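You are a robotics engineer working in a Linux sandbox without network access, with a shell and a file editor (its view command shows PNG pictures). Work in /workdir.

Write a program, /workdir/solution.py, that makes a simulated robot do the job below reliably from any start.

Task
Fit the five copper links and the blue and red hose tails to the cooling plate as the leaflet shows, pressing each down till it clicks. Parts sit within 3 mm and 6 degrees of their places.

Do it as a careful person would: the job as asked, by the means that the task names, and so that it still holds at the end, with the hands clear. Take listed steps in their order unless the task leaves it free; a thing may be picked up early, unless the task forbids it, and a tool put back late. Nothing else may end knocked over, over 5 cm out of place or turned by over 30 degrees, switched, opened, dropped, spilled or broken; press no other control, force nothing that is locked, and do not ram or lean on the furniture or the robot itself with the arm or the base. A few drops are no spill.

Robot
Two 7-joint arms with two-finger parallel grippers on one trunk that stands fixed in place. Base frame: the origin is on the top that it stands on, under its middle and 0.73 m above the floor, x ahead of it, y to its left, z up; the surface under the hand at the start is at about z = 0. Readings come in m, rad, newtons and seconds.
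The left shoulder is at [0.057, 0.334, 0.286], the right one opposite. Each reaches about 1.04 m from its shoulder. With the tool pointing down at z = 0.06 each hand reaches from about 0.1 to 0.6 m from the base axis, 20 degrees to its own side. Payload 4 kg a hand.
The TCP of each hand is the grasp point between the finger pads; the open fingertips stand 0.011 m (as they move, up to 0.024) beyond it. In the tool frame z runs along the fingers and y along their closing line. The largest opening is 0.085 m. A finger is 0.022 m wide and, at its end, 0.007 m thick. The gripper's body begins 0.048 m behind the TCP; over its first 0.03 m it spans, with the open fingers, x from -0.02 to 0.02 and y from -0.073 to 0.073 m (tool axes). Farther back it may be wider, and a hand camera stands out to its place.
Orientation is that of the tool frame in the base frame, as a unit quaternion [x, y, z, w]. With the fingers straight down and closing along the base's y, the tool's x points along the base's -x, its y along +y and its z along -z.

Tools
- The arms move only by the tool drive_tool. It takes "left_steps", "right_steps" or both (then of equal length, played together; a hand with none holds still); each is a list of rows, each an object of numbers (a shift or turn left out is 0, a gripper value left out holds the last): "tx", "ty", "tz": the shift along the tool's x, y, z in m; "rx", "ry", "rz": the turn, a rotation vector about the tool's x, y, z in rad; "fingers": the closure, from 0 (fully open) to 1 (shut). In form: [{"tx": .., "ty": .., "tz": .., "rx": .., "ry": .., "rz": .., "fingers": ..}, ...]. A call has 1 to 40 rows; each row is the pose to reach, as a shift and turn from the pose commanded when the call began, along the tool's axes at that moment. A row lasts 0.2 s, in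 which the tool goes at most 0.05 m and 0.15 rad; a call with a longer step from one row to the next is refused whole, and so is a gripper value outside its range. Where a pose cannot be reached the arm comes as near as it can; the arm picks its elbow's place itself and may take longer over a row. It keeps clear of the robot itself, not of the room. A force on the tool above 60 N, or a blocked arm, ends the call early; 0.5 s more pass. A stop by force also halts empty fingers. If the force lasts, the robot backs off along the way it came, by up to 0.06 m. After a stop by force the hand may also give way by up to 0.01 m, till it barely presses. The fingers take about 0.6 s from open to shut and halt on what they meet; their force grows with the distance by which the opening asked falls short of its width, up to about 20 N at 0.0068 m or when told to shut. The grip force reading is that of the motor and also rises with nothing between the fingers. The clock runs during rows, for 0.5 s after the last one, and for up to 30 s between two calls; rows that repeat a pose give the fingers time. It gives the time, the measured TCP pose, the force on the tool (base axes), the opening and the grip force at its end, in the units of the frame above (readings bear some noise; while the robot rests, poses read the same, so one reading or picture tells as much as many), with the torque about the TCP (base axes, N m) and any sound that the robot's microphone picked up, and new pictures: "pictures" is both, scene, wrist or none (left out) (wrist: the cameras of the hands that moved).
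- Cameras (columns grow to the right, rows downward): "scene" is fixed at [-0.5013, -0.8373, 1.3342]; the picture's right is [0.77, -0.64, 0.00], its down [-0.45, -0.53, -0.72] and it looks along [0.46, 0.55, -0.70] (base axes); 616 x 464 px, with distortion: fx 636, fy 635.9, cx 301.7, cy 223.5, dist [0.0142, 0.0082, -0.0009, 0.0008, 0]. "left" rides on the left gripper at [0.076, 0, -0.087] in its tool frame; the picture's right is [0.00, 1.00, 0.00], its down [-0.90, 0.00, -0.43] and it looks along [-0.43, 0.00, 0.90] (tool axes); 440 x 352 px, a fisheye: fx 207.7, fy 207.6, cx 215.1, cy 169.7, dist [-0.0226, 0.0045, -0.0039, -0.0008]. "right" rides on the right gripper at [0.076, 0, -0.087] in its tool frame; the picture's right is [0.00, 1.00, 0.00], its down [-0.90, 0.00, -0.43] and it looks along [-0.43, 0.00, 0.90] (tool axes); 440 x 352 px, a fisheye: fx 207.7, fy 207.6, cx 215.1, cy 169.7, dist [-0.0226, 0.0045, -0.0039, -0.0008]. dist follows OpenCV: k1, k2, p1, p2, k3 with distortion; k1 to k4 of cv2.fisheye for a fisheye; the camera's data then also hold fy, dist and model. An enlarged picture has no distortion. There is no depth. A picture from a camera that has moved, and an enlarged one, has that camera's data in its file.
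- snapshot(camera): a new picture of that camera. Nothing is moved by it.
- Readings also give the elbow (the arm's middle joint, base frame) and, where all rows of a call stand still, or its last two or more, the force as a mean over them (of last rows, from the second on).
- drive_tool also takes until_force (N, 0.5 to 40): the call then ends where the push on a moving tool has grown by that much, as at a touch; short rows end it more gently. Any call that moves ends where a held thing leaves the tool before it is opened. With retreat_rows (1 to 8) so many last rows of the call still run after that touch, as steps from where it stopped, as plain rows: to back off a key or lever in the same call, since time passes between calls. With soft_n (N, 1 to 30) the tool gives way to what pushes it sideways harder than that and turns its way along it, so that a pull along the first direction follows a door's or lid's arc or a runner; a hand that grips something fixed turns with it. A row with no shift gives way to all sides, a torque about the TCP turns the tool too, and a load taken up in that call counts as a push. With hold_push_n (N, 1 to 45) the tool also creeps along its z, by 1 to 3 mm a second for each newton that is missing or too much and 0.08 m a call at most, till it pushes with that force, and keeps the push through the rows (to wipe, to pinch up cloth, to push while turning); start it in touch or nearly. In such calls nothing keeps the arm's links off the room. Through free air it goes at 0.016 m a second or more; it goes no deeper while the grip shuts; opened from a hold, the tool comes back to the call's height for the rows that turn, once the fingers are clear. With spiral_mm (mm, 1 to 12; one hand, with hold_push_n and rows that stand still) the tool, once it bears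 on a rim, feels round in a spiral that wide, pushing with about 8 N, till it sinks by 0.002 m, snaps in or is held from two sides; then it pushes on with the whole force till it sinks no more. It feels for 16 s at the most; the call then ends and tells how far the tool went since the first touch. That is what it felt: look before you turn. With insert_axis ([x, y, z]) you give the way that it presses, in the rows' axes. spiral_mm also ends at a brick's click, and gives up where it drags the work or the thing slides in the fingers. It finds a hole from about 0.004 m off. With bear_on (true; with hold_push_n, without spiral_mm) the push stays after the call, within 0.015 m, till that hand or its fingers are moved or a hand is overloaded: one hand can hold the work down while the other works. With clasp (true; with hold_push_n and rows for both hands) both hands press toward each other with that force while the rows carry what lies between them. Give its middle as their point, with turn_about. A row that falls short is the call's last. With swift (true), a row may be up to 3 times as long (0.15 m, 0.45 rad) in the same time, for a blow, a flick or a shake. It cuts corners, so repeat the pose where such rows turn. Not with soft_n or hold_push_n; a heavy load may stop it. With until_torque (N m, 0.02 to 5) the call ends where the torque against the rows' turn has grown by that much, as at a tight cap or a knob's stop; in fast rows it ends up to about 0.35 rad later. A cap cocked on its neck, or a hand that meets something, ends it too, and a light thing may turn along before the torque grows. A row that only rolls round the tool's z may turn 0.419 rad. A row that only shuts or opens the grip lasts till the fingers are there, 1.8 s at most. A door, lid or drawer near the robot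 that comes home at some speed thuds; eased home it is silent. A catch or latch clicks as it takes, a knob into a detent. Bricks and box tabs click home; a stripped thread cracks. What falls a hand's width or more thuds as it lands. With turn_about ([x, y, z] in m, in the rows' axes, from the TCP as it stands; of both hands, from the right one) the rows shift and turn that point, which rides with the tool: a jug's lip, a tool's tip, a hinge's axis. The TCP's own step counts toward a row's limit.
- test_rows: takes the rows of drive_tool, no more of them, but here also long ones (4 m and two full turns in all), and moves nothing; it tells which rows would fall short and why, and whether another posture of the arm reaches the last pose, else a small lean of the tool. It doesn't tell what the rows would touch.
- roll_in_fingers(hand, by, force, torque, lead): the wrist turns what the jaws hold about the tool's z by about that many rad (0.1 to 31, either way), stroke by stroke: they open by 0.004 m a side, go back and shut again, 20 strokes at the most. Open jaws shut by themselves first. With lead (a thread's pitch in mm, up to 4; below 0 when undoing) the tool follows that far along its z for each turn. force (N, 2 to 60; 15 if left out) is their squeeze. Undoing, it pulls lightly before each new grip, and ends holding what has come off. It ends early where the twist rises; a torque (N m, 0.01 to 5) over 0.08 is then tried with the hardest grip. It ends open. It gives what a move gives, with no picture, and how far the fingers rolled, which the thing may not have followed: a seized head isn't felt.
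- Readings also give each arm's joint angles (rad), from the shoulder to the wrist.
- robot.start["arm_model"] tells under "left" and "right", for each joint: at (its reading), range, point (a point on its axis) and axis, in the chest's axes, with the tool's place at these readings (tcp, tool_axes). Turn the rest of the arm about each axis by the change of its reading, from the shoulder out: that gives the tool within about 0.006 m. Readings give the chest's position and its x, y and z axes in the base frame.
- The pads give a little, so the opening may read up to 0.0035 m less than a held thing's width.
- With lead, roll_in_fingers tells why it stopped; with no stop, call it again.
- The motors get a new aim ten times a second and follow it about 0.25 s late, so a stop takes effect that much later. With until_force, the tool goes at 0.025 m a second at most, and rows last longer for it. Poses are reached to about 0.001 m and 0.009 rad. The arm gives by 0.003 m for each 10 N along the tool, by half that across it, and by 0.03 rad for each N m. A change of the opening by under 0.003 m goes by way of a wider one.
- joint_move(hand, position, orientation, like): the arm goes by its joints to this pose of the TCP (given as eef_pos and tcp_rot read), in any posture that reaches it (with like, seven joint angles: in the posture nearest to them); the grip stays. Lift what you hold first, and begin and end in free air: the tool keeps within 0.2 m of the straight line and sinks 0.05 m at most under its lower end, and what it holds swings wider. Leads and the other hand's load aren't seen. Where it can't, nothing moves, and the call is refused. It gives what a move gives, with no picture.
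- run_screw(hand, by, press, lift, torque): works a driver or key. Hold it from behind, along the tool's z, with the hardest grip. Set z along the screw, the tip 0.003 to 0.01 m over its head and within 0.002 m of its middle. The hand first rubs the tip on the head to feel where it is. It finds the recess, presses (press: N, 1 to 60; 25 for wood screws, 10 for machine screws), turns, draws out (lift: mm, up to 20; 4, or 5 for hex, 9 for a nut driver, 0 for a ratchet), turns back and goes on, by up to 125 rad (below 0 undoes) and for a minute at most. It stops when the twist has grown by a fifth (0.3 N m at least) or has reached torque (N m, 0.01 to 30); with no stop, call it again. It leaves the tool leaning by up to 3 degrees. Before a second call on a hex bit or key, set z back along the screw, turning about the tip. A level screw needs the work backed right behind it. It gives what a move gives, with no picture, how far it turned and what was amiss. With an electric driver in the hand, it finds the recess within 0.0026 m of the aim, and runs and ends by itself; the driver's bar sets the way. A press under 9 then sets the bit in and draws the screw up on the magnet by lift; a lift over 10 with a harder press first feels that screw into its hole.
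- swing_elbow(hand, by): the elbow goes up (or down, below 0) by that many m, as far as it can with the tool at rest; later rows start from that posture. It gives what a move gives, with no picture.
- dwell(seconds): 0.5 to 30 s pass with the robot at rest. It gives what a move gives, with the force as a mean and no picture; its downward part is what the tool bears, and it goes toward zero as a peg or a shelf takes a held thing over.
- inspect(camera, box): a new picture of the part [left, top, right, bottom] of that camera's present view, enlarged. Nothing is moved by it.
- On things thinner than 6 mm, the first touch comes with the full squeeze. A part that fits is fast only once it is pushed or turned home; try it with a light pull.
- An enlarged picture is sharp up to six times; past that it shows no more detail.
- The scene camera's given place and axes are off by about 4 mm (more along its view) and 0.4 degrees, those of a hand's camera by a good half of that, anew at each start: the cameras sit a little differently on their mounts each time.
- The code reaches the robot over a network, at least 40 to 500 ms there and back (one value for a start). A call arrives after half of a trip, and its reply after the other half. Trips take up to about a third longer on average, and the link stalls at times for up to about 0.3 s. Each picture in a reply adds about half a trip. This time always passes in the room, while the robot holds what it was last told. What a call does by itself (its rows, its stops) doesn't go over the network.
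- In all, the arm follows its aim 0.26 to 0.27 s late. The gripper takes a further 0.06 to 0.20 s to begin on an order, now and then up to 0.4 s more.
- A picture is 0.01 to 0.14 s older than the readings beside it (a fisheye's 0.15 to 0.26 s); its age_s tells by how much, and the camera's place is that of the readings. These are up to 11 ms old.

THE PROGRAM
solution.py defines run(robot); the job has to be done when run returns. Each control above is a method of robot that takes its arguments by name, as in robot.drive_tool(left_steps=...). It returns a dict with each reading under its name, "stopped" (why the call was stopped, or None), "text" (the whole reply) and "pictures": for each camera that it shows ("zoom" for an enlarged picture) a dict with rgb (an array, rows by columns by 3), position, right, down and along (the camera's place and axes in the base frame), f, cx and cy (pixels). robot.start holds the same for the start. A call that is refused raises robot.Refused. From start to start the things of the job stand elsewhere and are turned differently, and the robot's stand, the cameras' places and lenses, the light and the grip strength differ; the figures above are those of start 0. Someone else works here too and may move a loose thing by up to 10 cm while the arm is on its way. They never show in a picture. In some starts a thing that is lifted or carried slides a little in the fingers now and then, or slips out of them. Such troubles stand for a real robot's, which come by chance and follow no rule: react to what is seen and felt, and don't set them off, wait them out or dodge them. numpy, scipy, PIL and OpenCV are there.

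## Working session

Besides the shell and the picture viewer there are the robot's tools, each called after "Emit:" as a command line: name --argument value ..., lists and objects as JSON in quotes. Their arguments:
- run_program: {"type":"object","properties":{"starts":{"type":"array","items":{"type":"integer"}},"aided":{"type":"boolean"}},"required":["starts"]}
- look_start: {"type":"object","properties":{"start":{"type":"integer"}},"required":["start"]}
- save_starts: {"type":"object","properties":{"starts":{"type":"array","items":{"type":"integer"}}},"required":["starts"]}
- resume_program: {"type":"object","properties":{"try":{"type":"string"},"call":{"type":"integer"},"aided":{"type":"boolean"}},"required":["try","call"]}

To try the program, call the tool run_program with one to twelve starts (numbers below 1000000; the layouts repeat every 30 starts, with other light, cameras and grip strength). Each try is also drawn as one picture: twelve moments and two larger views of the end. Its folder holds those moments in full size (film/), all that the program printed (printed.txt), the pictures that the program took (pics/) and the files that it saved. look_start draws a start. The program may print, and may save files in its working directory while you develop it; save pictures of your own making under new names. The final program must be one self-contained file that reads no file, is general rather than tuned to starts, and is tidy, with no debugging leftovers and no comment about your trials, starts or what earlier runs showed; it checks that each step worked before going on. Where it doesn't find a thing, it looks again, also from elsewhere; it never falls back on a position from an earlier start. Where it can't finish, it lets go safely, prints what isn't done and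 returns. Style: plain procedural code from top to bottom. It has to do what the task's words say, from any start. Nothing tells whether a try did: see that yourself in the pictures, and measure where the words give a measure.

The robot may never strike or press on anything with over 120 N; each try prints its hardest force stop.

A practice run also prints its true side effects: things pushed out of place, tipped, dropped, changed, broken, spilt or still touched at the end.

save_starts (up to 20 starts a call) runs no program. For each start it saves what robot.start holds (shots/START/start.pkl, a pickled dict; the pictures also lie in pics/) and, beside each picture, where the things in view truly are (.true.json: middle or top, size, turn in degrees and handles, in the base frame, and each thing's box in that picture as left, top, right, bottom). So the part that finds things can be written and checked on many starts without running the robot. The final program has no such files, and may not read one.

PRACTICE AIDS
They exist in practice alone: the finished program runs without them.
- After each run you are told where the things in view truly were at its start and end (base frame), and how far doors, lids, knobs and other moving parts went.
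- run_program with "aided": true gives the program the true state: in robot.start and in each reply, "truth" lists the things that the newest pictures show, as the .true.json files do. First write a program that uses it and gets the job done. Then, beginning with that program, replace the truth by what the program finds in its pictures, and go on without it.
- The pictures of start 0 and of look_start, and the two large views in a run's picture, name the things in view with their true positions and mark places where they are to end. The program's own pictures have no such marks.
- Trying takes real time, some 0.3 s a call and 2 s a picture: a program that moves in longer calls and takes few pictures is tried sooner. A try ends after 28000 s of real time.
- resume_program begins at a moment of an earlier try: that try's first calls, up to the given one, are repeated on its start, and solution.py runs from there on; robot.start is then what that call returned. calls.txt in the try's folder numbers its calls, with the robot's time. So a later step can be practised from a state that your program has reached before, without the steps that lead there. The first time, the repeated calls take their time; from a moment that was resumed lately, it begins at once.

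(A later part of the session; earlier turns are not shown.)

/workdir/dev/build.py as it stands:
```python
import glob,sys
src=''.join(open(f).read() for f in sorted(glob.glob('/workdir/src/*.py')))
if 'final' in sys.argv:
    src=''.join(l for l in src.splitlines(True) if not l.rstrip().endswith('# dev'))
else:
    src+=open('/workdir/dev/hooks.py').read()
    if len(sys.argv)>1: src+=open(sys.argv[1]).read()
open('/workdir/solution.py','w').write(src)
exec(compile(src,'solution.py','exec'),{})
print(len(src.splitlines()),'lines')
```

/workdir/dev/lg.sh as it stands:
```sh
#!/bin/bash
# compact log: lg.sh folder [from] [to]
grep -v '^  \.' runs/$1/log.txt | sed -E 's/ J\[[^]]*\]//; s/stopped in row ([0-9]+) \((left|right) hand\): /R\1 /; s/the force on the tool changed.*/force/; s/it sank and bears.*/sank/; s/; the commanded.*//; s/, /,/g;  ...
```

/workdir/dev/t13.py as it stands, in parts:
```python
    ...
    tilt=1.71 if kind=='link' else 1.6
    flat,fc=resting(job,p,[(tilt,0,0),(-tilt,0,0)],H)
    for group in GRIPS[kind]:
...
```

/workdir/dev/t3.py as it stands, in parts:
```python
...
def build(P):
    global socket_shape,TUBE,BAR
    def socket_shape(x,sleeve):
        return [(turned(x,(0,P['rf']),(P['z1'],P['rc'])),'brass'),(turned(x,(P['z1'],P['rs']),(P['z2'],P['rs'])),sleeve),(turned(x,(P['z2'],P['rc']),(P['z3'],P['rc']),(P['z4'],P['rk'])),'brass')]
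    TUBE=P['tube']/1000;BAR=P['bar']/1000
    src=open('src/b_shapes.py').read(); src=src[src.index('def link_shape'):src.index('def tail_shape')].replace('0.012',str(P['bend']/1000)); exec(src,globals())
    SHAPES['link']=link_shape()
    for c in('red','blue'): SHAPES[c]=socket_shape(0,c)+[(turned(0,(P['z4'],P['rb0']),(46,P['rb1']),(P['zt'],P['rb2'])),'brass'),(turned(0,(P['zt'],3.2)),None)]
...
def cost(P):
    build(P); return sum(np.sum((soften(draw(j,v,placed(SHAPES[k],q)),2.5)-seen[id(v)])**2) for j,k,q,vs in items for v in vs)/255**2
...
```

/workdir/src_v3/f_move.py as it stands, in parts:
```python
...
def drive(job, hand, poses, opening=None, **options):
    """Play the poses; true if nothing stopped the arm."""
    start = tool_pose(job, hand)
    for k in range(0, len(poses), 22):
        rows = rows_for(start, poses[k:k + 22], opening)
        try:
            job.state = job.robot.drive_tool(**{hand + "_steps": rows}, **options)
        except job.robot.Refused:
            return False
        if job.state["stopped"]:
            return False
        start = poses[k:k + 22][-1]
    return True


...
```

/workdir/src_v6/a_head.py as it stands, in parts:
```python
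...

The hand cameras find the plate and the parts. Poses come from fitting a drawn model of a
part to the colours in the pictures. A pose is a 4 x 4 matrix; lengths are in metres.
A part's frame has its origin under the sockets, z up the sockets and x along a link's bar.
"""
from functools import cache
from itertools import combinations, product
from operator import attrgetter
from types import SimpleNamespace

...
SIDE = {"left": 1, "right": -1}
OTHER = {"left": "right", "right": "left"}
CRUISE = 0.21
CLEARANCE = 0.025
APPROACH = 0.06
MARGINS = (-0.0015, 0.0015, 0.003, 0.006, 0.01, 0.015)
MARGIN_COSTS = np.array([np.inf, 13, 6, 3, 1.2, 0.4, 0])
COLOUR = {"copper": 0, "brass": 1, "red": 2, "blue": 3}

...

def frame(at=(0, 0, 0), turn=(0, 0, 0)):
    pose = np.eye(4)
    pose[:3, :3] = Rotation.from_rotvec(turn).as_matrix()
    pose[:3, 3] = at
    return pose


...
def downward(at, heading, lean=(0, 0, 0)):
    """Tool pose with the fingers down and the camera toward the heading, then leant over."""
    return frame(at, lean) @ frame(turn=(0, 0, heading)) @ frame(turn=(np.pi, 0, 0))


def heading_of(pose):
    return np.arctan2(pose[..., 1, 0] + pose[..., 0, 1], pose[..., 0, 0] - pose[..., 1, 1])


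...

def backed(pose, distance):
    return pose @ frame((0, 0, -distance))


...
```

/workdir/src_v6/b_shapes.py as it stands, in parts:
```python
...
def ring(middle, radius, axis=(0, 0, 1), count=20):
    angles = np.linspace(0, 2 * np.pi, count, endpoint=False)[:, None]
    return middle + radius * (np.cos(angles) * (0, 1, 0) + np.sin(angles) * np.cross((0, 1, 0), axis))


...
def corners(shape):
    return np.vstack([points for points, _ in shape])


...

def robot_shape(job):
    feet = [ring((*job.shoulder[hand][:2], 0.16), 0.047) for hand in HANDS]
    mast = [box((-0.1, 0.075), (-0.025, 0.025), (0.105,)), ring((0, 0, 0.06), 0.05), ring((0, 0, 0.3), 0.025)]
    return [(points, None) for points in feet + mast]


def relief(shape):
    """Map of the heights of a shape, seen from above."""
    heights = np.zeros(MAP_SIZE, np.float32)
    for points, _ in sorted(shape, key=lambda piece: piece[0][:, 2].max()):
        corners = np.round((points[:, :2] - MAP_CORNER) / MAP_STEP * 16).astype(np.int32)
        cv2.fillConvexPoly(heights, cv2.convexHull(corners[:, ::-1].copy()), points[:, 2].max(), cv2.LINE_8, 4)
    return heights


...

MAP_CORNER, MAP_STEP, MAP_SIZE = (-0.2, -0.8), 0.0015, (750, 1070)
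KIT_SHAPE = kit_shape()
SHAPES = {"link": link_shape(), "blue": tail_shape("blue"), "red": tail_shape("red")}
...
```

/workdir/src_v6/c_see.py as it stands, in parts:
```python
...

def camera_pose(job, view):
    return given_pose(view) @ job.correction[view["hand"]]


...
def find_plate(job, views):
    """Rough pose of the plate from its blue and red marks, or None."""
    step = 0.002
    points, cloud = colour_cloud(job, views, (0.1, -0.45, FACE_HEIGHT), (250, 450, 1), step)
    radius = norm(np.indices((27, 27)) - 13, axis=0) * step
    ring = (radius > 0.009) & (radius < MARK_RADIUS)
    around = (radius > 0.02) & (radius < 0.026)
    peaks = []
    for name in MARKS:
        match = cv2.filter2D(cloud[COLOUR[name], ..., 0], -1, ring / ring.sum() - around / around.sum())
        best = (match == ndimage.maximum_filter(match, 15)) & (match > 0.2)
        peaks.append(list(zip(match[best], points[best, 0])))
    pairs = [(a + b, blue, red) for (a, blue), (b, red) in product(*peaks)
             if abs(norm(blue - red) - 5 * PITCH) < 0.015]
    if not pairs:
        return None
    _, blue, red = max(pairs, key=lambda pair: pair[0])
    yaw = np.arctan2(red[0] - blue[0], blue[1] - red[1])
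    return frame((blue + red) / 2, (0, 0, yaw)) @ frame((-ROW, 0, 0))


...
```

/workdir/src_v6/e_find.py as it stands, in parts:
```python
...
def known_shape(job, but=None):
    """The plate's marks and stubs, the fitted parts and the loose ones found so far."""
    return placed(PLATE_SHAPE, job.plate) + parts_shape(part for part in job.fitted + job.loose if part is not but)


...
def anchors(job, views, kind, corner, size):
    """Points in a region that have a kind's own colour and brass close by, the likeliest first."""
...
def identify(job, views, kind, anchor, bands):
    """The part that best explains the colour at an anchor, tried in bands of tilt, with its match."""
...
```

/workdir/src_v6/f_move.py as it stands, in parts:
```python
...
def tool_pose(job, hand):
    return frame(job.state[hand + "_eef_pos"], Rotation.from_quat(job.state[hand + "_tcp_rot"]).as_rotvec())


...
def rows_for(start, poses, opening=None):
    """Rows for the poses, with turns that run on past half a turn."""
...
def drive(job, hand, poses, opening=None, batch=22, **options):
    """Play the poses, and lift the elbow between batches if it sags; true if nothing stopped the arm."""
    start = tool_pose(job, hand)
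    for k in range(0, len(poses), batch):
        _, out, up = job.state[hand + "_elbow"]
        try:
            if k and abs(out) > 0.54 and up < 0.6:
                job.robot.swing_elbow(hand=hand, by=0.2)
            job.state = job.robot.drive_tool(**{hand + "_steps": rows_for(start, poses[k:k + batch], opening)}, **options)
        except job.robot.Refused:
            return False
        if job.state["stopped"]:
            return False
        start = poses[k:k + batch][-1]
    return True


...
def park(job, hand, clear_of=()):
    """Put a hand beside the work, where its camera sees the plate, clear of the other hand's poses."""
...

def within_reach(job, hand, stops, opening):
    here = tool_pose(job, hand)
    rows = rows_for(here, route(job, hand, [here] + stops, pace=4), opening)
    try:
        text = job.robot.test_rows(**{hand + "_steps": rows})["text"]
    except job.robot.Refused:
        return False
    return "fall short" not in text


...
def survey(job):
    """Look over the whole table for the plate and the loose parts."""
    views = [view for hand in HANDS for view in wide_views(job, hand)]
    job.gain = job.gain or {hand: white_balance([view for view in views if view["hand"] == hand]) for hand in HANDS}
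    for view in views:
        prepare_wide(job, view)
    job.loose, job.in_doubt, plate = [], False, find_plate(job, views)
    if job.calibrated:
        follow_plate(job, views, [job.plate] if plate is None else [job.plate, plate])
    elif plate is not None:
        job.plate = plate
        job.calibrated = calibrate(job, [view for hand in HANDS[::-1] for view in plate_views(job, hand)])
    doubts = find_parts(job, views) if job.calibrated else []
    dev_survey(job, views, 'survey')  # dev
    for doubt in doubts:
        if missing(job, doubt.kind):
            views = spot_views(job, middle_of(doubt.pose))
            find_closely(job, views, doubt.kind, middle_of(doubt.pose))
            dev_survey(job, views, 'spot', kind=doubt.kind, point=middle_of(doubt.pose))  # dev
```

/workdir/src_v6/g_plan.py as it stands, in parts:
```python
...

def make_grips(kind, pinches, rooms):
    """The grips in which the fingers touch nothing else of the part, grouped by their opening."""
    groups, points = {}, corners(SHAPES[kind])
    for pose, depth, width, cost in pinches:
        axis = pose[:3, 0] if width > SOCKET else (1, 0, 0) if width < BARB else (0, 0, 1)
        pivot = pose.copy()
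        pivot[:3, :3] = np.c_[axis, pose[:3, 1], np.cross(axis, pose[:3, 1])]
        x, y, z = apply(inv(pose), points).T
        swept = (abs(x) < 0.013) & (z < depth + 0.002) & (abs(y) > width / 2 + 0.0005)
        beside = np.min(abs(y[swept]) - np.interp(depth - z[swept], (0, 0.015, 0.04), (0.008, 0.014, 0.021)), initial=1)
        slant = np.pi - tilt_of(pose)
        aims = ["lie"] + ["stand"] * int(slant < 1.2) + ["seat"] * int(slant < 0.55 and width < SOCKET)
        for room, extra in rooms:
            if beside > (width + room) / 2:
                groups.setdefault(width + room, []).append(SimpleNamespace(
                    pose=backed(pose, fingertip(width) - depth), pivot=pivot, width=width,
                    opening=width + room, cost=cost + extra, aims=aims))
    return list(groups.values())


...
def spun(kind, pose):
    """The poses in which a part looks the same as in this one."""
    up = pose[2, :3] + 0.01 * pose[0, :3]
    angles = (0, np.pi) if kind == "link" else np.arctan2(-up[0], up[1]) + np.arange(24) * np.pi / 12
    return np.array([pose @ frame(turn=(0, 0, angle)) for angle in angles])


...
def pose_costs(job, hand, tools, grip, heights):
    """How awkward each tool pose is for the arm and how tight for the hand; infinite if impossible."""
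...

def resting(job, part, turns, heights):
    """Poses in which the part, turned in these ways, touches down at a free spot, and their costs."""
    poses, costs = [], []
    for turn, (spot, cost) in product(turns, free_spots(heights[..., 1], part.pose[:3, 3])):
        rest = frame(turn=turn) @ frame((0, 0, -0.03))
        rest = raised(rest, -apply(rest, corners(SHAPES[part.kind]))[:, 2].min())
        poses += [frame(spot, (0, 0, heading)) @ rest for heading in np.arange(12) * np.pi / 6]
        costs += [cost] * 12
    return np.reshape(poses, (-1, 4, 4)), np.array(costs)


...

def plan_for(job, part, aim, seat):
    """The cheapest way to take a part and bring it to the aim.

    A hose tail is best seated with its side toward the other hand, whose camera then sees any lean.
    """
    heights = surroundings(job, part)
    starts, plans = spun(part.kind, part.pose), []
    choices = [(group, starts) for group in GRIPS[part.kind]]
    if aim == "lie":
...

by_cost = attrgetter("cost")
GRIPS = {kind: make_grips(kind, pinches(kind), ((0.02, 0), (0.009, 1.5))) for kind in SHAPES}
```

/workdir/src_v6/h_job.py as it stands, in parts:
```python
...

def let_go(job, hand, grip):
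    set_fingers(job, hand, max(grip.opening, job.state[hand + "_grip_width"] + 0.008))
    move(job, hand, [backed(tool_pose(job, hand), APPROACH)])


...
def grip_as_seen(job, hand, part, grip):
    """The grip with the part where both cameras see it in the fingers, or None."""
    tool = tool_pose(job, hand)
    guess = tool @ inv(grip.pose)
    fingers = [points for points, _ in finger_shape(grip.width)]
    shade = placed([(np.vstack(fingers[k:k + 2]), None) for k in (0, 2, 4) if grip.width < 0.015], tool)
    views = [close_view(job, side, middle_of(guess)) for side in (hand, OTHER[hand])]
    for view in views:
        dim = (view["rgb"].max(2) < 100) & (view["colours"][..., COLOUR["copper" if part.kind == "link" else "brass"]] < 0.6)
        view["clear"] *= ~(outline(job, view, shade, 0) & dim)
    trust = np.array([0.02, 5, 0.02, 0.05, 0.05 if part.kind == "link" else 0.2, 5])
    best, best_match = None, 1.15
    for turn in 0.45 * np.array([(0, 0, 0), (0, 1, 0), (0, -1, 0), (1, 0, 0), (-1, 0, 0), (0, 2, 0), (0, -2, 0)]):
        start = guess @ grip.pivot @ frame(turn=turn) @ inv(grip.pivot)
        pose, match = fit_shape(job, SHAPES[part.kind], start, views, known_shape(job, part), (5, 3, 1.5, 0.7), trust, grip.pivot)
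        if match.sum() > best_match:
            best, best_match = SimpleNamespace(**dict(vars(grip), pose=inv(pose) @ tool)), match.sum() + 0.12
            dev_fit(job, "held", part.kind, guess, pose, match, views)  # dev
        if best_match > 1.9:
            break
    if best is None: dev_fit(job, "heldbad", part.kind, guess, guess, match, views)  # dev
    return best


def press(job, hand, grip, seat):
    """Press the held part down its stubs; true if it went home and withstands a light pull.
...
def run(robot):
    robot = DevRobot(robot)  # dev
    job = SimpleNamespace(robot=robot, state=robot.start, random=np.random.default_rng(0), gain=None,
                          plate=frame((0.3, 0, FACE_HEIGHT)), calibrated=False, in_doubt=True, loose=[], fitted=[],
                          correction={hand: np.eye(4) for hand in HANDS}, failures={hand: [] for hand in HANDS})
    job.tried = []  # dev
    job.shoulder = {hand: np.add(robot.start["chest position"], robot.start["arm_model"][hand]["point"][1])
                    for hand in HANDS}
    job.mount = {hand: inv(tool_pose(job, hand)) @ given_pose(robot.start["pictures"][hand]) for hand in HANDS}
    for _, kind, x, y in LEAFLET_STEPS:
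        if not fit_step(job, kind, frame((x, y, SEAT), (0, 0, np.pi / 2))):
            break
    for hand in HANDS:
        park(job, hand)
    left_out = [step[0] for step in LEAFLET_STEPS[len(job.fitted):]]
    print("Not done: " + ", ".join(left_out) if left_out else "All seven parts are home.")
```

```bash
cd /workdir; python3 dev/sum.py 'runs/020*'; grep -h 'blocked\|above 60\|overload' runs/020*/log.txt | cut -c1-250 | head; bash dev/lg.sh 020_start21 | sed -n '1,/^seated/p' | head -70 | cut -c1-160
```

```text
020_start12  SOoO 86:l+ 104:l#!lost SO 161:lT95-liec6!lost SO 218:l+ 240:b#!lost SO 298:bT95-liec7_ 315:bT92-stand_ 339:b+ 358:r#!lost S 403:rT92-liec9_ 421:rT92-stand!lost S 462:rT96-stand!lost S 509:rT94-stand!lost S 548:rT95-stand!lost S 589:rT95-stand_ 608:r+ 627:l+ 645:l#!lost S 689:lT97-stand_ 714:l+ 733:lT111-lie_ 752:lT98-stand?_ 772:l#!lost S 816:l+
020_start19  S 57:l+ 75:l+ 95:b+ 115:r+ 135:l#!lost S 179:l+ 198:lc8#!lost SoO 268:l+ 287:lT179-liec6#!lost S 331:lT99-lie_ 353:lT98-standc7_ 376:l+
020_start2  S 56:l+ 74:l+ 94:b+ 113:r+ 133:l#!lost S 178:lT117-liec6_ 198:l+ 219:l#!lost S 265:lT96-liec15_ 285:lT98-stand_ 305:l+ 324:lT96-stand_ 348:l#!lost S 391:lT96-stand_ 409:l+
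020_start21  S 53:l#!lost S 94:l+ 111:l+ 131:b#!lost S 177:bT90-liec8_ 198:bT92-stand_ 220:b+ 239:r#!lost S 284:rT90-liec9_ 304:rT92-standc6_ 326:r+ 345:l#!lost S 390:l+ 412:l#!lost S 458:lT38-standc9_ 479:l S 514:lT99-lie_ 534:lT98-stand_ 557:l+ 578:lT87-lie_ 598:lT98-stand_ 620:l#!lost S 665:lT98-lie_ 685:lT98-stand_ 708:l+
020_start26  S 52:l+ 70:l+ 88:b#!lost S 133:bT91-liec7_ 152:bT92-stand_ 174:b+ 195:rT91-lie_ 215:rT92-stand_ 233:r#!lost S 277:rT90-liec10_ 294:rT91-stand_ 313:r+ 332:l#!lost S 375:l+ 394:l#!lost S 438:lT97-standc10RFF 442:lT97-lie_ 460:lT98-stand!lost S 502:lT94-stand!lost S 544:lT94-stand_ 568:l!lost S 608:l+ 627:lT96-lie_ 646:lT99-standc7_ 672:l#!lost S 718:lT98-stand_ 736:l+
020_start7  S 51:l+ 69:l#!lost S 113:l+ 133:b#!lost SOO 199:b+ 217:r#!lost S 264:rT93-liec6_ 282:rT92-standF 286:rT92-stand_ 307:r+ 326:l#!lost SO 384:l+ 403:lT96-standc7_ 425:l#!lost S 471:lT36-standc7_ 491:l+ 516:lT98-lie_ 536:lT98-stand_ 556:l+
SURVEY 53 t138 l[303,173,43]T0m0.97 l[418,-133,42]T0m0.96 l[211,-6,38]T18m0.96 l[233,-368,42]T0m0.95 l[436,191,42]T0m0.95 b[450,-414,43]T0m0.89 r[435,-250,41]T0
PLAN 53 t138 link [303,173,43] T0 left seat [347,-49,54] cost 0.2 slant 0 lean 0 tw -0.8/-0.6 w9/29
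 before 57 link [0.97] shift [0.6,-1,-0.6] turn [-0.4,1,0.6] | [0.1,-0.1,-0.5] yaw -0.5 tilt 1.0/0
CHAOS
  ! 64 t171 drive l n3  p[306.1,-8.1,193.9] w0.0301 F[0,-0.2,0.6] thud 
lost
PLATE [0.8  0.78 0.63 0.77] [0.3,0.1,-0] [-0,-0,-0.1]
SURVEY 94 t233 l[210,-6,38]T17m0.96 l[233,-368,41]T0m0.93 l[418,-134,42]T0m0.97 l[436,190,42]T0m0.96 l[308,-8,77]T0m0.95 b[450,-414,42]T0m0.92 r[436,-250,42]T0m
PLAN 94 t233 link [308,-8,77] T0 right seat [347,-49,54] cost 0.2 slant 0 lean 0 tw 0.6/0.8 w9/29
 before 98 link [0.98] shift [-0.1,-0.2,-0.8] turn [0.2,0.8,0.1] | [0.3,-0.3,-2] yaw -0.7 tilt 0.8/0
 held 105 link [0.98 0.95] shift [0.1,-0.7,2.3] turn [-1.4,-0.1,-0.3] | [0.7,0.2,0.8] yaw -0.2 tilt 1.6/1
  ! 108 t271 drive r n5 {'hp': 10} p[347.1,-48.7,110.7] w0.0098 F[1.2,1.1,1.2] snap R5 sank
 seat off [0.4,0.8,0] [0.3,-0.6,-0.2] snap : [-0.0002,0.0004,-0.0009]
  ! 109 t272 drive r n8 {'uf': 4} p[347.1,-48.7,110.7] w0.0098 F[0.1,0.2,-0.7]  R3 force
seated
```

```bash
cd /workdir && bash dev/lg.sh 020_start12 | sed -n '/^PLAN 421/,/^PLAN 608/p' | grep -v '^PLATE\|^SURVEY' | cut -c1-160; bash dev/lg.sh 020_start26 | sed -n '/^PLAN 438/,/^PLAN 568/p' | grep -v '^PLATE\|^SURVEY' | cut -c1-200;  grep -A16 '^ before 46[0-9]' runs/020_start12/log.txt | cut -c1-150
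```

```text
PLAN 421 t944 red [259,251,22] T92 right stand [260,270,12] cost 4.3 slant 57 lean 35 tw -1.5/-0.4 w20/40
 before 427 red [0.96] shift [-0.4,-0.1,0] turn [-1.3,-0.9,0.5] | [0.2,-0.5,1] yaw 0.0 tilt 93.0/92
  ! 431 t969 drive r n10  p[255.5,253.3,69.3] w0.0 F[-0.8,0,1.1]  R9 the held thing left the tool
lost
PLAN 462 t1024 red [257,259,20] T96 right stand [260,270,12] cost 4.4 slant 57 lean 39 tw -1.5/-0.4 w20/40
 before 469 red [0.97] shift [0.5,-1.2,-0.3] turn [1.1,1.1,0.6] | [-1.3,0.7,0.3] yaw 0.0 tilt 94.4/92
  ! 476 t1062 drive r n10  p[250.5,256,72.2] w0.0002 F[-0.3,0,0]  R1 the held thing left the tool
lost
PLAN 509 t1124 red [276,287,21] T94 left stand [260,270,12] cost 5.3 slant 57 lean 37 tw 0.1/2.4 w20/40
 before 514 red [0.94] shift [0.7,-0.2,-0.2] turn [0,-0.4,0] | [-0.4,-0.5,0.5] yaw 0.0 tilt 93.7/92
  ! 518 t1151 drive l n10  p[273.8,285.7,67.4] w0.0 F[0.3,-0.6,-0.7]  R8 the held thing left the tool
lost
PLAN 548 t1204 red [271,301,21] T95 left stand [260,270,12] cost 5.4 slant 57 lean 38 tw 0.0/2.4 w20/40
 before 553 red [0.95] shift [1,0.1,-0.1] turn [1.4,0.6,0.3] | [-0.4,-0.6,0.4] yaw 0.0 tilt 94.0/92
  ! 559 t1239 drive l n10  p[255,265.1,71.8] w0.0 F[-0.5,-0.1,0.7]  R10 the held thing left the tool
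lost
PLAN 589 t1294 red [279,323,20] T95 left stand [260,270,12] cost 5.3 slant 57 lean 38 tw 0.5/2.4 w20/40
 before 594 red [0.94] shift [0.4,-0.7,-0.8] turn [1,-0.1,-0.2] | [-0.2,-0.9,0.5] yaw 0.0 tilt 94.4/92
 held 603 red [0.93 0.76] shift [-0,1.7,1.5] turn [1.7,-0,-3.2] | [0.8,1.3,0.5] yaw 0.0 tilt 1.8/2
  ! 606 t1340 drive l n21 {'uf': 2.5} p[250.2,251.3,39.6] w0.0186 F[-0.2,-0.1,-0.1]  R6 force
set down
PLAN 608 t1343 red [259,269,44] T0 left seat [297,-110,54] cost 1.5 slant 15 lean 15 tw 0.0/2.0 w10/30
PLAN 438 t1000 link [166,-157,7] T97 left stand [360,-270,12] cost 10.2 slant 57 lean 40 tw 0.4/0.2 w20/40
  ! 440 joint_move left REFUSED it found no way there; nothing moved
  ! 441 test l 'left hand would fall short: row 5,6 (row 5: joint 6 at its end (1 is at the shoulder); short by 0.033 m and 0.07 rad; another posture of the arm reaches t
  ! 442 test l 'left hand would fall short: row 5,6 (row 5: joint 6 at its end (1 is at the shoulder); short by 0.033 m and 0.07 rad; another posture of the arm reaches t
PLAN 442 t1009 link [134,54,6] T97 left lie [270,250,24] cost 3.8 slant 80 lean 17 tw 1.3/0.3 w20/40
 before 447 link [0.95] shift [1,-2.1,-0.9] turn [-0.6,0.7,1.6] | [-1.2,0.5,-1] yaw -0.3 tilt 97.2/98
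 held 455 link [0.9  0.93] shift [-0.2,-1,0.5] turn [-2.3,-0.2,0.6] | [-1.2,0.1,0.6] yaw 0.1 tilt 100.1/98
  ! 458 t1061 drive l n21 {'uf': 2.5} p[290.5,228,40.8] w0.019 F[0.7,-0.4,-0.6]  R8 force
set down
PLAN 460 t1065 link [301,251,21] T98 left stand [360,-270,12] cost 4.2 slant 57 lean 41 tw 0.2/0.2 w20/40
 before 466 link [0.96] shift [-0.5,-0.4,-0.4] turn [-0.4,0.7,0.3] | [-1.6,0.6,0.2] yaw -0.7 tilt 97.9/98
  ! 470 t1086 drive l n10  p[304.6,162.1,167.2] w0.0 F[-0.7,-0.8,-0.8]  R10 the held thing left the tool
lost
PLAN 502 t1148 link [273,203,19] T94 left stand [300,250,12] cost 5.7 slant 57 lean 37 tw 0.3/-2.4 w20/40
 before 509 link [0.96] shift [-0.7,2.2,-0.3] turn [3.3,0.4,-0.5] | [-0.4,0.2,-0] yaw 0.2 tilt 97.4/98
  ! 514 t1185 drive l n10  p[280.3,229.2,71.2] w0.0 F[0,0.2,0.8]  R2 the held thing left the tool
lost
PLAN 544 t1240 link [278,198,19] T94 left stand [300,250,12] cost 6.0 slant 65 lean 29 tw 0.2/-2.5 w20/40
 before 551 link [0.96] shift [-0.6,1.8,-0.6] turn [3.9,0,-0.4] | [-0.6,1.1,0.1] yaw 0.1 tilt 97.8/98
 held 563 link [0.95 0.95] shift [0.3,-1.3,0.8] turn [-1.5,0.3,-0.4] | [0.5,-0.1,0.4] yaw -0.9 tilt 1.6/1
  ! 566 t1302 drive l n21 {'uf': 2.5} p[330.9,258,36.8] w0.019 F[-0.4,0,-2]  R8 force
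set down
PLAN 568 t1306 link [300,250,43] T0 left seat [279,6,54] cost 1.1 slant 15 lean 15 tw -0.1/-0.5 w9/29
 before 469 red [0.97] shift [0.5, -1.2, -0.3] turn [1.1, 1.1, 0.6] | vs true [-1.3, 0.7, 0.3] yaw 0.0 tilt 94.4/92
  . 470 t1049 drive r n6  p[280.9, 244.0, 79.7] w0.0401 F[0.6, -0.1, -0.2] J[0.9, 1.0, 0.1, 1.2, -0.8, 1.2, -1.0]  
  . 471 t1052 drive r n12 {'until_force': 5} p[255.6, 259.8, 40.1] w0.0401 F[0.3, 0.0, 0.0] J[1.0, 1.1, 0.1, 1.2, -0.9, 1.1, -1.0]  
  . 472 t1053 drive r n3  p[255.7, 259.8, 40.0] w0.0187 F[0.4, 0.2, -0.9] J[1.0, 1.1, 0.1, 1.2, -0.9, 1.1, -1.0]  
  . 473 t1056 drive r n10  p[253.8, 258.9, 71.5] w0.0187 F[0.2, -0.8, -0.7] J[1.0, 0.9, 0.1, 1.4, -0.9, 0.9, -0.7]  
  . 474 t1058 drive r n10  p[252.9, 257.5, 72.4] w0.0187 F[-0.2, -0.2, -0.4] J[0.9, 0.8, -0.2, 1.8, -1.0, 0.3, -0.0]  
  . 475 t1061 drive r n10  p[251.7, 256.8, 72.9] w0.0002 F[0.2, 1.2, 1.2] J[0.8, 0.9, -0.6, 2.0, -0.7, -0.5, 0.3]  
  ! 476 t1062 drive r n10  p[250.5, 256.0, 72.2] w0.0002 F[-0.3, 0.0, 0.0] J[0.8, 0.9, -0.6, 2.0, -0.7, -0.5, 0.3]  stopped in row 1 (right hand): the
lost
  . 477 t1064 drive r n3  p[250.6, 256.0, 72.2] w0.04 F[1.5, -0.3, -0.3] J[0.8, 0.9, -0.6, 2.0, -0.7, -0.5, 0.3]  
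  . 478 t1066 drive r n7  p[240.9, 217.1, 115.3] w0.04 F[-0.6, 0.7, 0.3] J[0.8, 0.7, -0.6, 2.1, -0.7, -0.5, 0.2]  
  . 479 t1068 drive r n8  p[240.4, 216.7, 211.6] w0.04 F[0.6, 0.6, 0.0] J[1.0, 0.4, -0.3, 2.0, -1.0, -0.1, 0.4]  
  . 480 t1074 joint r n0  p[322.8, -365.4, 260.0] w0.04 F[-0.5, -0.1, -0.1] J[-1.0, 0.2, -0.4, 2.0, -0.4, 1.3, 0.8]  
  . 481 t1078 joint l n0  p[338.5, 419.8, 230.4] w0.0852 F[-1.1, 0.2, -0.2] J[-0.5, 0.1, -0.2, 2.1, 0.0, 1.0, -0.3]  
  . 482 t1080 drive l n6  p[338.8, 418.6, 229.1] w0.0852 F[-0.9, 0.6, -0.1] J[-0.5, 0.1, -0.2, 2.1, 0.0, 1.0, -0.3]  
  . 484 t1083 drive l n9  p[228.8, 395.2, 229.9] w0.0852 F[-0.5, 0.6, -0.1] J[-0.5, -0.2, -0.1, 2.3, -0.0, 1.0, 0.0]  
  . 486 t1086 drive l n14  p[220.3, 98.2, 228.9] w0.0852 F[0.0, 0.3, 0.5] J[-0.1, 0.2, -1.2, 2.1, 0.2, 1.0, -1.5]  
```

```bash
cd /workdir && python3 dev/build.py final && awk 'length>118{print FILENAME": "FNR": "length": "$0}' solution.py; python3 - <<'EOF'
import ast,re
s=open('/workdir/solution.py').read()
t=ast.parse(s)
names=set()
for n in t.body:
    if isinstance(n,ast.FunctionDef): names.add(n.name)
    elif isinstance(n,ast.Assign):
        for x in ast.walk(n.targets[0]):
            if isinstance(x,ast.Name): names.add(x.id)
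    elif isinstance(n,(ast.Import,ast.ImportFrom)):
        for a in n.names: names.add(a.asname or a.name)
use={}
for x in ast.walk(t):
    if isinstance(x,ast.Name) and isinstance(x.ctx,ast.Load): use[x.id]=use.get(x.id,0)+1
print('unused',[n for n in names if n not in use])
for f in t.body:
    if isinstance(f,ast.FunctionDef):
        loc={x.id for x in ast.walk(f) if isinstance(x,ast.Name) and isinstance(x.ctx,ast.Store)}|{a.arg for x in ast.walk(f) if isinstance(x,ast.arguments) for a in x.args}
        ld={x.id for x in ast.walk(f) if isinstance(x,ast.Name) and isinstance(x.ctx,ast.Load)}
        if loc&names or loc-ld-{'_'}: print(f.name,'shadows',loc&names,'unused',loc-ld-{'_'})
print('nodoc',[f.name for f in t.body if isinstance(f,ast.FunctionDef) and not ast.get_docstring(f)])
print([ (s[:m.start()].count('\n')) for m in re.finditer(r'\n{4,}',s)], [s[:m.start()].count('\n') for m in re.finditer(r'[^\n]\n# -----',s)])
print(re.findall(r'#.*',s))
EOF
```

```text
1255 lines
solution.py: 606: 121:     parts = [identify(job, views, kind, anchor, bands) for anchor in anchors(job, views, kind, corner, (21, 21, 24))[:2]]
solution.py: 664: 122:             job.state = job.robot.drive_tool(**{hand + "_steps": rows_for(start, poses[k:k + batch], opening)}, **options)
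solution.py: 775: 120:     poses = [downward((*(place * (1, SIDE[hand]) + shift[:2]), 0.23), shift[2]) for place, shift in zip(places, shifts)]
solution.py: 886: 120:         beside = np.min(abs(y[swept]) - np.interp(depth - z[swept], (0, 0.015, 0.04), (0.008, 0.014, 0.021)), initial=1)
solution.py: 1021: 121:         leave = costs + pose_costs(job, plan.hand, tools[1:], plan.grip, heights) + 0.2 * abs(headings[1:] - headings[0])
solution.py: 1123: 125:         dim = (view["rgb"].max(2) < 100) & (view["colours"][..., COLOUR["copper" if part.kind == "link" else "brass"]] < 0.6)
solution.py: 1129: 130:         pose, match = fit_shape(job, SHAPES[part.kind], start, views, known_shape(job, part), (5, 3, 1.5, 0.7), trust, grip.pivot)
solution.py: 1142: 119:     drive(job, hand, [tool_pose(job, hand)] * 5, hold_push_n=10, spiral_mm=4, insert_axis=(-grip.pose[2, :3]).tolist())
solution.py: 1187: 122:     if plan.aim == "seat" and np.any(norm((spun(part.kind, part.pose) - plan.place) * (1, 1, 1, 100), axis=(1, 2)) < 0.4):
unused ['run']
relief shadows {'corners'} unused set()
find_plate shadows {'ring'} unused set()
make_grips shadows {'pinches'} unused set()
resting shadows set() unused {'job'}
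nodoc ['frame', 'apply', 'rotvec', 'heading_of', 'middle_of', 'raised', 'backed', 'ramp', 'ring', 'box', 'socket_shape', 'link_shape', 'tail_shape', 'plate_shape', 'placed', 'corners', 'finger_shape', 'robot_shape', 'height_over', 'given_pose', 'camera_pose', 'soften', 'pixels_per_mm', 'parts_shape', 'ground_map', 'tool_pose', 'set_fingers', 'cruising', 'within_reach', 'both_ways', 'holds', 'let_go', 'run']
[97, 371] [228]
["# The plate's frame lies on its face, with x away from the robot and y toward the blue mark.", '# ---------------------------------------------------------------- geometry', '# ---------------------------------------------------------------- shapes', '# A shape is a list of convex pieces, each given as its corner points and its colour.', '# ---------------------------------------------------------------- pictures', '# ---------------------------------------------------------------- the plate', '# ---------------------------------------------------------------- fitting a part to close views', '# ---------------------------------------------------------------- finding the loose parts', '# ---------------------------------------------------------------- moving the arms', '# ---------------------------------------------------------------- looking', '# ---------------------------------------------------------------- choosing a grip and a place', '# ---------------------------------------------------------------- the job']
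```

```bash
cd /workdir && python3 - <<'EOF'
import re
def edit(f,*pairs):
    s=open('src/'+f).read()
    for a,b in pairs:
        assert s.count(a)==1,(f,a,s.count(a))
        s=s.replace(a,b)
    s=s.strip('\n')+'\n'
    if not f.startswith('a_'): s='\n\n'+s
    open('src/'+f,'w').write(s)

edit('a_head.py',
('''The hand cameras find the plate and the parts. Poses come from fitting a drawn model of a
part to the colours in the pictures. A pose is a 4 x 4 matrix; lengths are in metres.
A part's frame has its origin under the sockets, z up the sockets and x along a link's bar.
''','''The hand cameras find the plate and the parts: a drawn model of each is fitted to the colours in
the pictures. For each step a grip is planned on a height map of the table. The part is gripped,
measured again in the fingers, pressed till it clicks and tried with a light pull. A part that lies
or is hemmed in is first stood up in the open; one that slips out is looked for anew.

A pose is a 4 x 4 matrix and lengths are in metres. A part's frame has its origin under the
sockets, z up the sockets and x along a link's bar. The plate's frame lies on its face, with x away
from the robot and y toward the blue mark.
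'''),
('''# The plate's frame lies on its face, with x away from the robot and y toward the blue mark.
PITCH = 0.046
ROW = 0.034
STUB_TOP = 0.0232
SEAT = 0.0057
FACE_HEIGHT = 0.0488
MARK_RADIUS = 0.017
TUBE = 0.0047
BAR = 0.0545
TAIL = 0.0525
BARB = 0.01
SOCKET = 0.0196
''','''PITCH = 0.046           # between the stubs of a row, and between a link's sockets
ROW = 0.034             # from the plate's middle to a row of stubs
STUB_TOP = 0.0232       # height of the stubs over the plate's face
SEAT = 0.0057           # height of a fitted part over the plate's face
FACE_HEIGHT = 0.0488    # height of the plate's face over the table
MARK_RADIUS = 0.017     # of the blue and red marks
TUBE = 0.0047           # radius of a link's tube
BAR = 0.0545            # height of a link's bar
TAIL = 0.0525           # length of a hose tail
BARB = 0.01             # width of a hose tail's barb
SOCKET = 0.0196         # width of a socket
'''),
('''CRUISE = 0.21
CLEARANCE = 0.025
APPROACH = 0.06
MARGINS = (-0.0015, 0.0015, 0.003, 0.006, 0.01, 0.015)
MARGIN_COSTS = np.array([np.inf, 13, 6, 3, 1.2, 0.4, 0])
''','''CRUISE = 0.21           # height at which an empty hand travels
CLEARANCE = 0.025       # kept under a carried part
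APPROACH = 0.06         # length of the straight way in and out along the fingers

# A grip costs less the more of these margins the hand keeps from the things round it.
MARGINS = (-0.0015, 0.0015, 0.003, 0.006, 0.01, 0.015)
MARGIN_COSTS = np.array([np.inf, 13, 6, 3, 1.2, 0.4, 0])
MAP_CORNER, MAP_STEP, MAP_SIZE = (-0.2, -0.8), 0.0015, (750, 1070)
'''),
('''from operator import attrgetter
''',''),
('''def frame(at=(0, 0, 0), turn=(0, 0, 0)):
''','''def frame(at=(0, 0, 0), turn=(0, 0, 0)):
    """Pose from a place and a rotation vector."""
'''),
('''def heading_of(pose):
''','''def heading_of(pose):
    """Bearing of a hand's camera from its fingers, apart from any lean."""
'''),
('''def backed(pose, distance):
''','''def backed(pose, distance):
    """A tool pose drawn back along the fingers."""
'''))

edit('b_shapes.py',
('''MAP_CORNER, MAP_STEP, MAP_SIZE = (-0.2, -0.8), 0.0015, (750, 1070)
''',''),
('''        corners = np.round((points[:, :2] - MAP_CORNER) / MAP_STEP * 16).astype(np.int32)
        cv2.fillConvexPoly(heights, cv2.convexHull(corners[:, ::-1].copy()),''','''        cells = np.round((points[:, :2] - MAP_CORNER) / MAP_STEP * 16).astype(np.int32)
        cv2.fillConvexPoly(heights, cv2.convexHull(cells[:, ::-1].copy()),'''),
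('''def robot_shape(job):
''','''def robot_shape(job):
    """The feet of the arms and the mast between them."""
'''))

edit('c_see.py',
('''    ring = (radius > 0.009) & (radius < MARK_RADIUS)''','''    mark = (radius > 0.009) & (radius < MARK_RADIUS)'''),
('''ring / ring.sum()''','''mark / mark.sum()'''),
('''def camera_pose(job, view):
''','''def camera_pose(job, view):
    """A view's camera pose, with the error of its mount taken out."""
'''))
edit('d_fit.py',('fitting a part to close views','fitting a shape to pictures'))
edit('e_find.py',
('''    parts = [identify(job, views, kind, anchor, bands) for anchor in anchors(job, views, kind, corner, (21, 21, 24))[:2]]
''','''    likeliest = anchors(job, views, kind, corner, (21, 21, 24))[:2]
    parts = [identify(job, views, kind, anchor, bands) for anchor in likeliest]
'''))
edit('f_move.py',
('''        _, out, up = job.state[hand + "_elbow"]
''','''        _, out, up = job.state[hand + "_elbow"]
        rows = rows_for(start, poses[k:k + batch], opening)
'''),
('''rows_for(start, poses[k:k + batch], opening)}, **options)''','''rows}, **options)'''),
('''def within_reach(job, hand, stops, opening):
''','''def within_reach(job, hand, stops, opening):
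    """Whether the arm could go through the stops from its present posture."""
'''),
('''    poses = [downward((*(place * (1, SIDE[hand]) + shift[:2]), 0.23), shift[2]) for place, shift in zip(places, shifts)]
''','''    places = places * (1, SIDE[hand]) + shifts[:, :2]
    poses = [downward((*place, 0.23), heading) for place, heading in zip(places, shifts[:, 2])]
'''))
s=open('src/g_plan.py').read().replace('resting(job, part,','resting(part,'); open('src/g_plan.py','w').write(s)
edit('g_plan.py',
('''def make_grips(kind, pinches, rooms):
    """The grips in which the fingers touch nothing else of the part, grouped by their opening."""
''','''def make_grips(kind, candidates, rooms):
    """The pinches in which the fingers touch nothing else of the part, as grips grouped by their opening.

    Each room is how much wider than the piece the fingers open, with a cost.
    """
'''),
('''in pinches:
''','''in candidates:
'''),
('''        beside = np.min(abs(y[swept]) - np.interp(depth - z[swept], (0, 0.015, 0.04), (0.008, 0.014, 0.021)), initial=1)
''','''        thickness = np.interp(depth - z[swept], (0, 0.015, 0.04), (0.008, 0.014, 0.021))
        beside = np.min(abs(y[swept]) - thickness, initial=1)
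'''),
('''        leave = costs + pose_costs(job, plan.hand, tools[1:], plan.grip, heights) + 0.2 * abs(headings[1:] - headings[0])
''','''        leave = costs + pose_costs(job, plan.hand, tools[1:], plan.grip, heights)
        leave += 0.2 * abs(headings[1:] - headings[0])
'''),
('''by_cost = attrgetter("cost")
''',''),
('''def plan_for(job, part, aim, seat):''','''def by_cost(plan):
    return plan.cost


def plan_for(job, part, aim, seat):'''))
edit('h_job.py',
('''def let_go(job, hand, grip):
''','''def let_go(job, hand, grip):
    """Open the fingers a little and draw the hand back."""
'''),
('''    for view in views:
        dim = (view["rgb"].max(2) < 100) & (view["colours"][..., COLOUR["copper" if part.kind == "link" else "brass"]] < 0.6)
''','''    metal = COLOUR["copper" if part.kind == "link" else "brass"]
    for view in views:
        dim = (view["rgb"].max(2) < 100) & (view["colours"][..., metal] < 0.6)
'''),
('''    best, best_match = None, 1.15
''','''    others, best, best_match = known_shape(job, part), None, 1.15
'''),
('''start, views, known_shape(job, part), (5, 3''','''start, views, others, (5, 3'''),
('''    drive(job, hand, [tool_pose(job, hand)] * 5, hold_push_n=10, spiral_mm=4, insert_axis=(-grip.pose[2, :3]).tolist())
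''','''    axis = (-grip.pose[2, :3]).tolist()
    drive(job, hand, [tool_pose(job, hand)] * 5, hold_push_n=10, spiral_mm=4, insert_axis=axis)
'''),
('''    if plan.aim == "seat" and np.any(norm((spun(part.kind, part.pose) - plan.place) * (1, 1, 1, 100), axis=(1, 2)) < 0.4):
        if press(job, hand, grip, plan.place):
            return True
''','''    on_stubs = np.any(norm((spun(part.kind, part.pose) - plan.place) * (1, 1, 1, 100), axis=(1, 2)) < 0.4)
    if plan.aim == "seat" and on_stubs and press(job, hand, grip, plan.place):
        return True
'''),
('''    job = SimpleNamespace(robot=robot, state''','''    # Until the plate is found and calibrated, its pose only tells the hands where to park.
    job = SimpleNamespace(robot=robot, state'''))
EOF
sed -i 's/resting(job,p,/resting(p,/' dev/t13.py
python3 dev/build.py final && awk 'length>118{print FILENAME": "FNR": "length": "$0}' solution.py; grep -c "dev" solution.py; grep -n "dev\|tried" solution.py; grep -n -B3 "^# ------" solution.py | grep -c "^[0-9]*-$"; python3 -m pyflakes solution.py 2>&1 | head; export OMP_NUM_THREADS=1 OPENBLAS_NUM_THREADS=1; python3 dev/t14.py 'runs/018_start28/055_survey.pkl'; rm -rf src_v7; cp -r src src_v7; cp solution.py solution_final_v7.py; rm -f solution_final_v3.py
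```

```text
1279 lines
0
5:measured again in the fingers, pressed till it clicks and tried with a light pull. A part that lies
566:    """The part that best explains the colour at an anchor, tried in bands of tilt, with its match."""
20
python3.13: No module named pyflakes
018_start28/055_survey.pkl | link lie3.5/80 stand3.0/57 seat1.1/0 | blue *stand2.5/42 lie17.9/104 stand5.3/57 seat0.1/0
```

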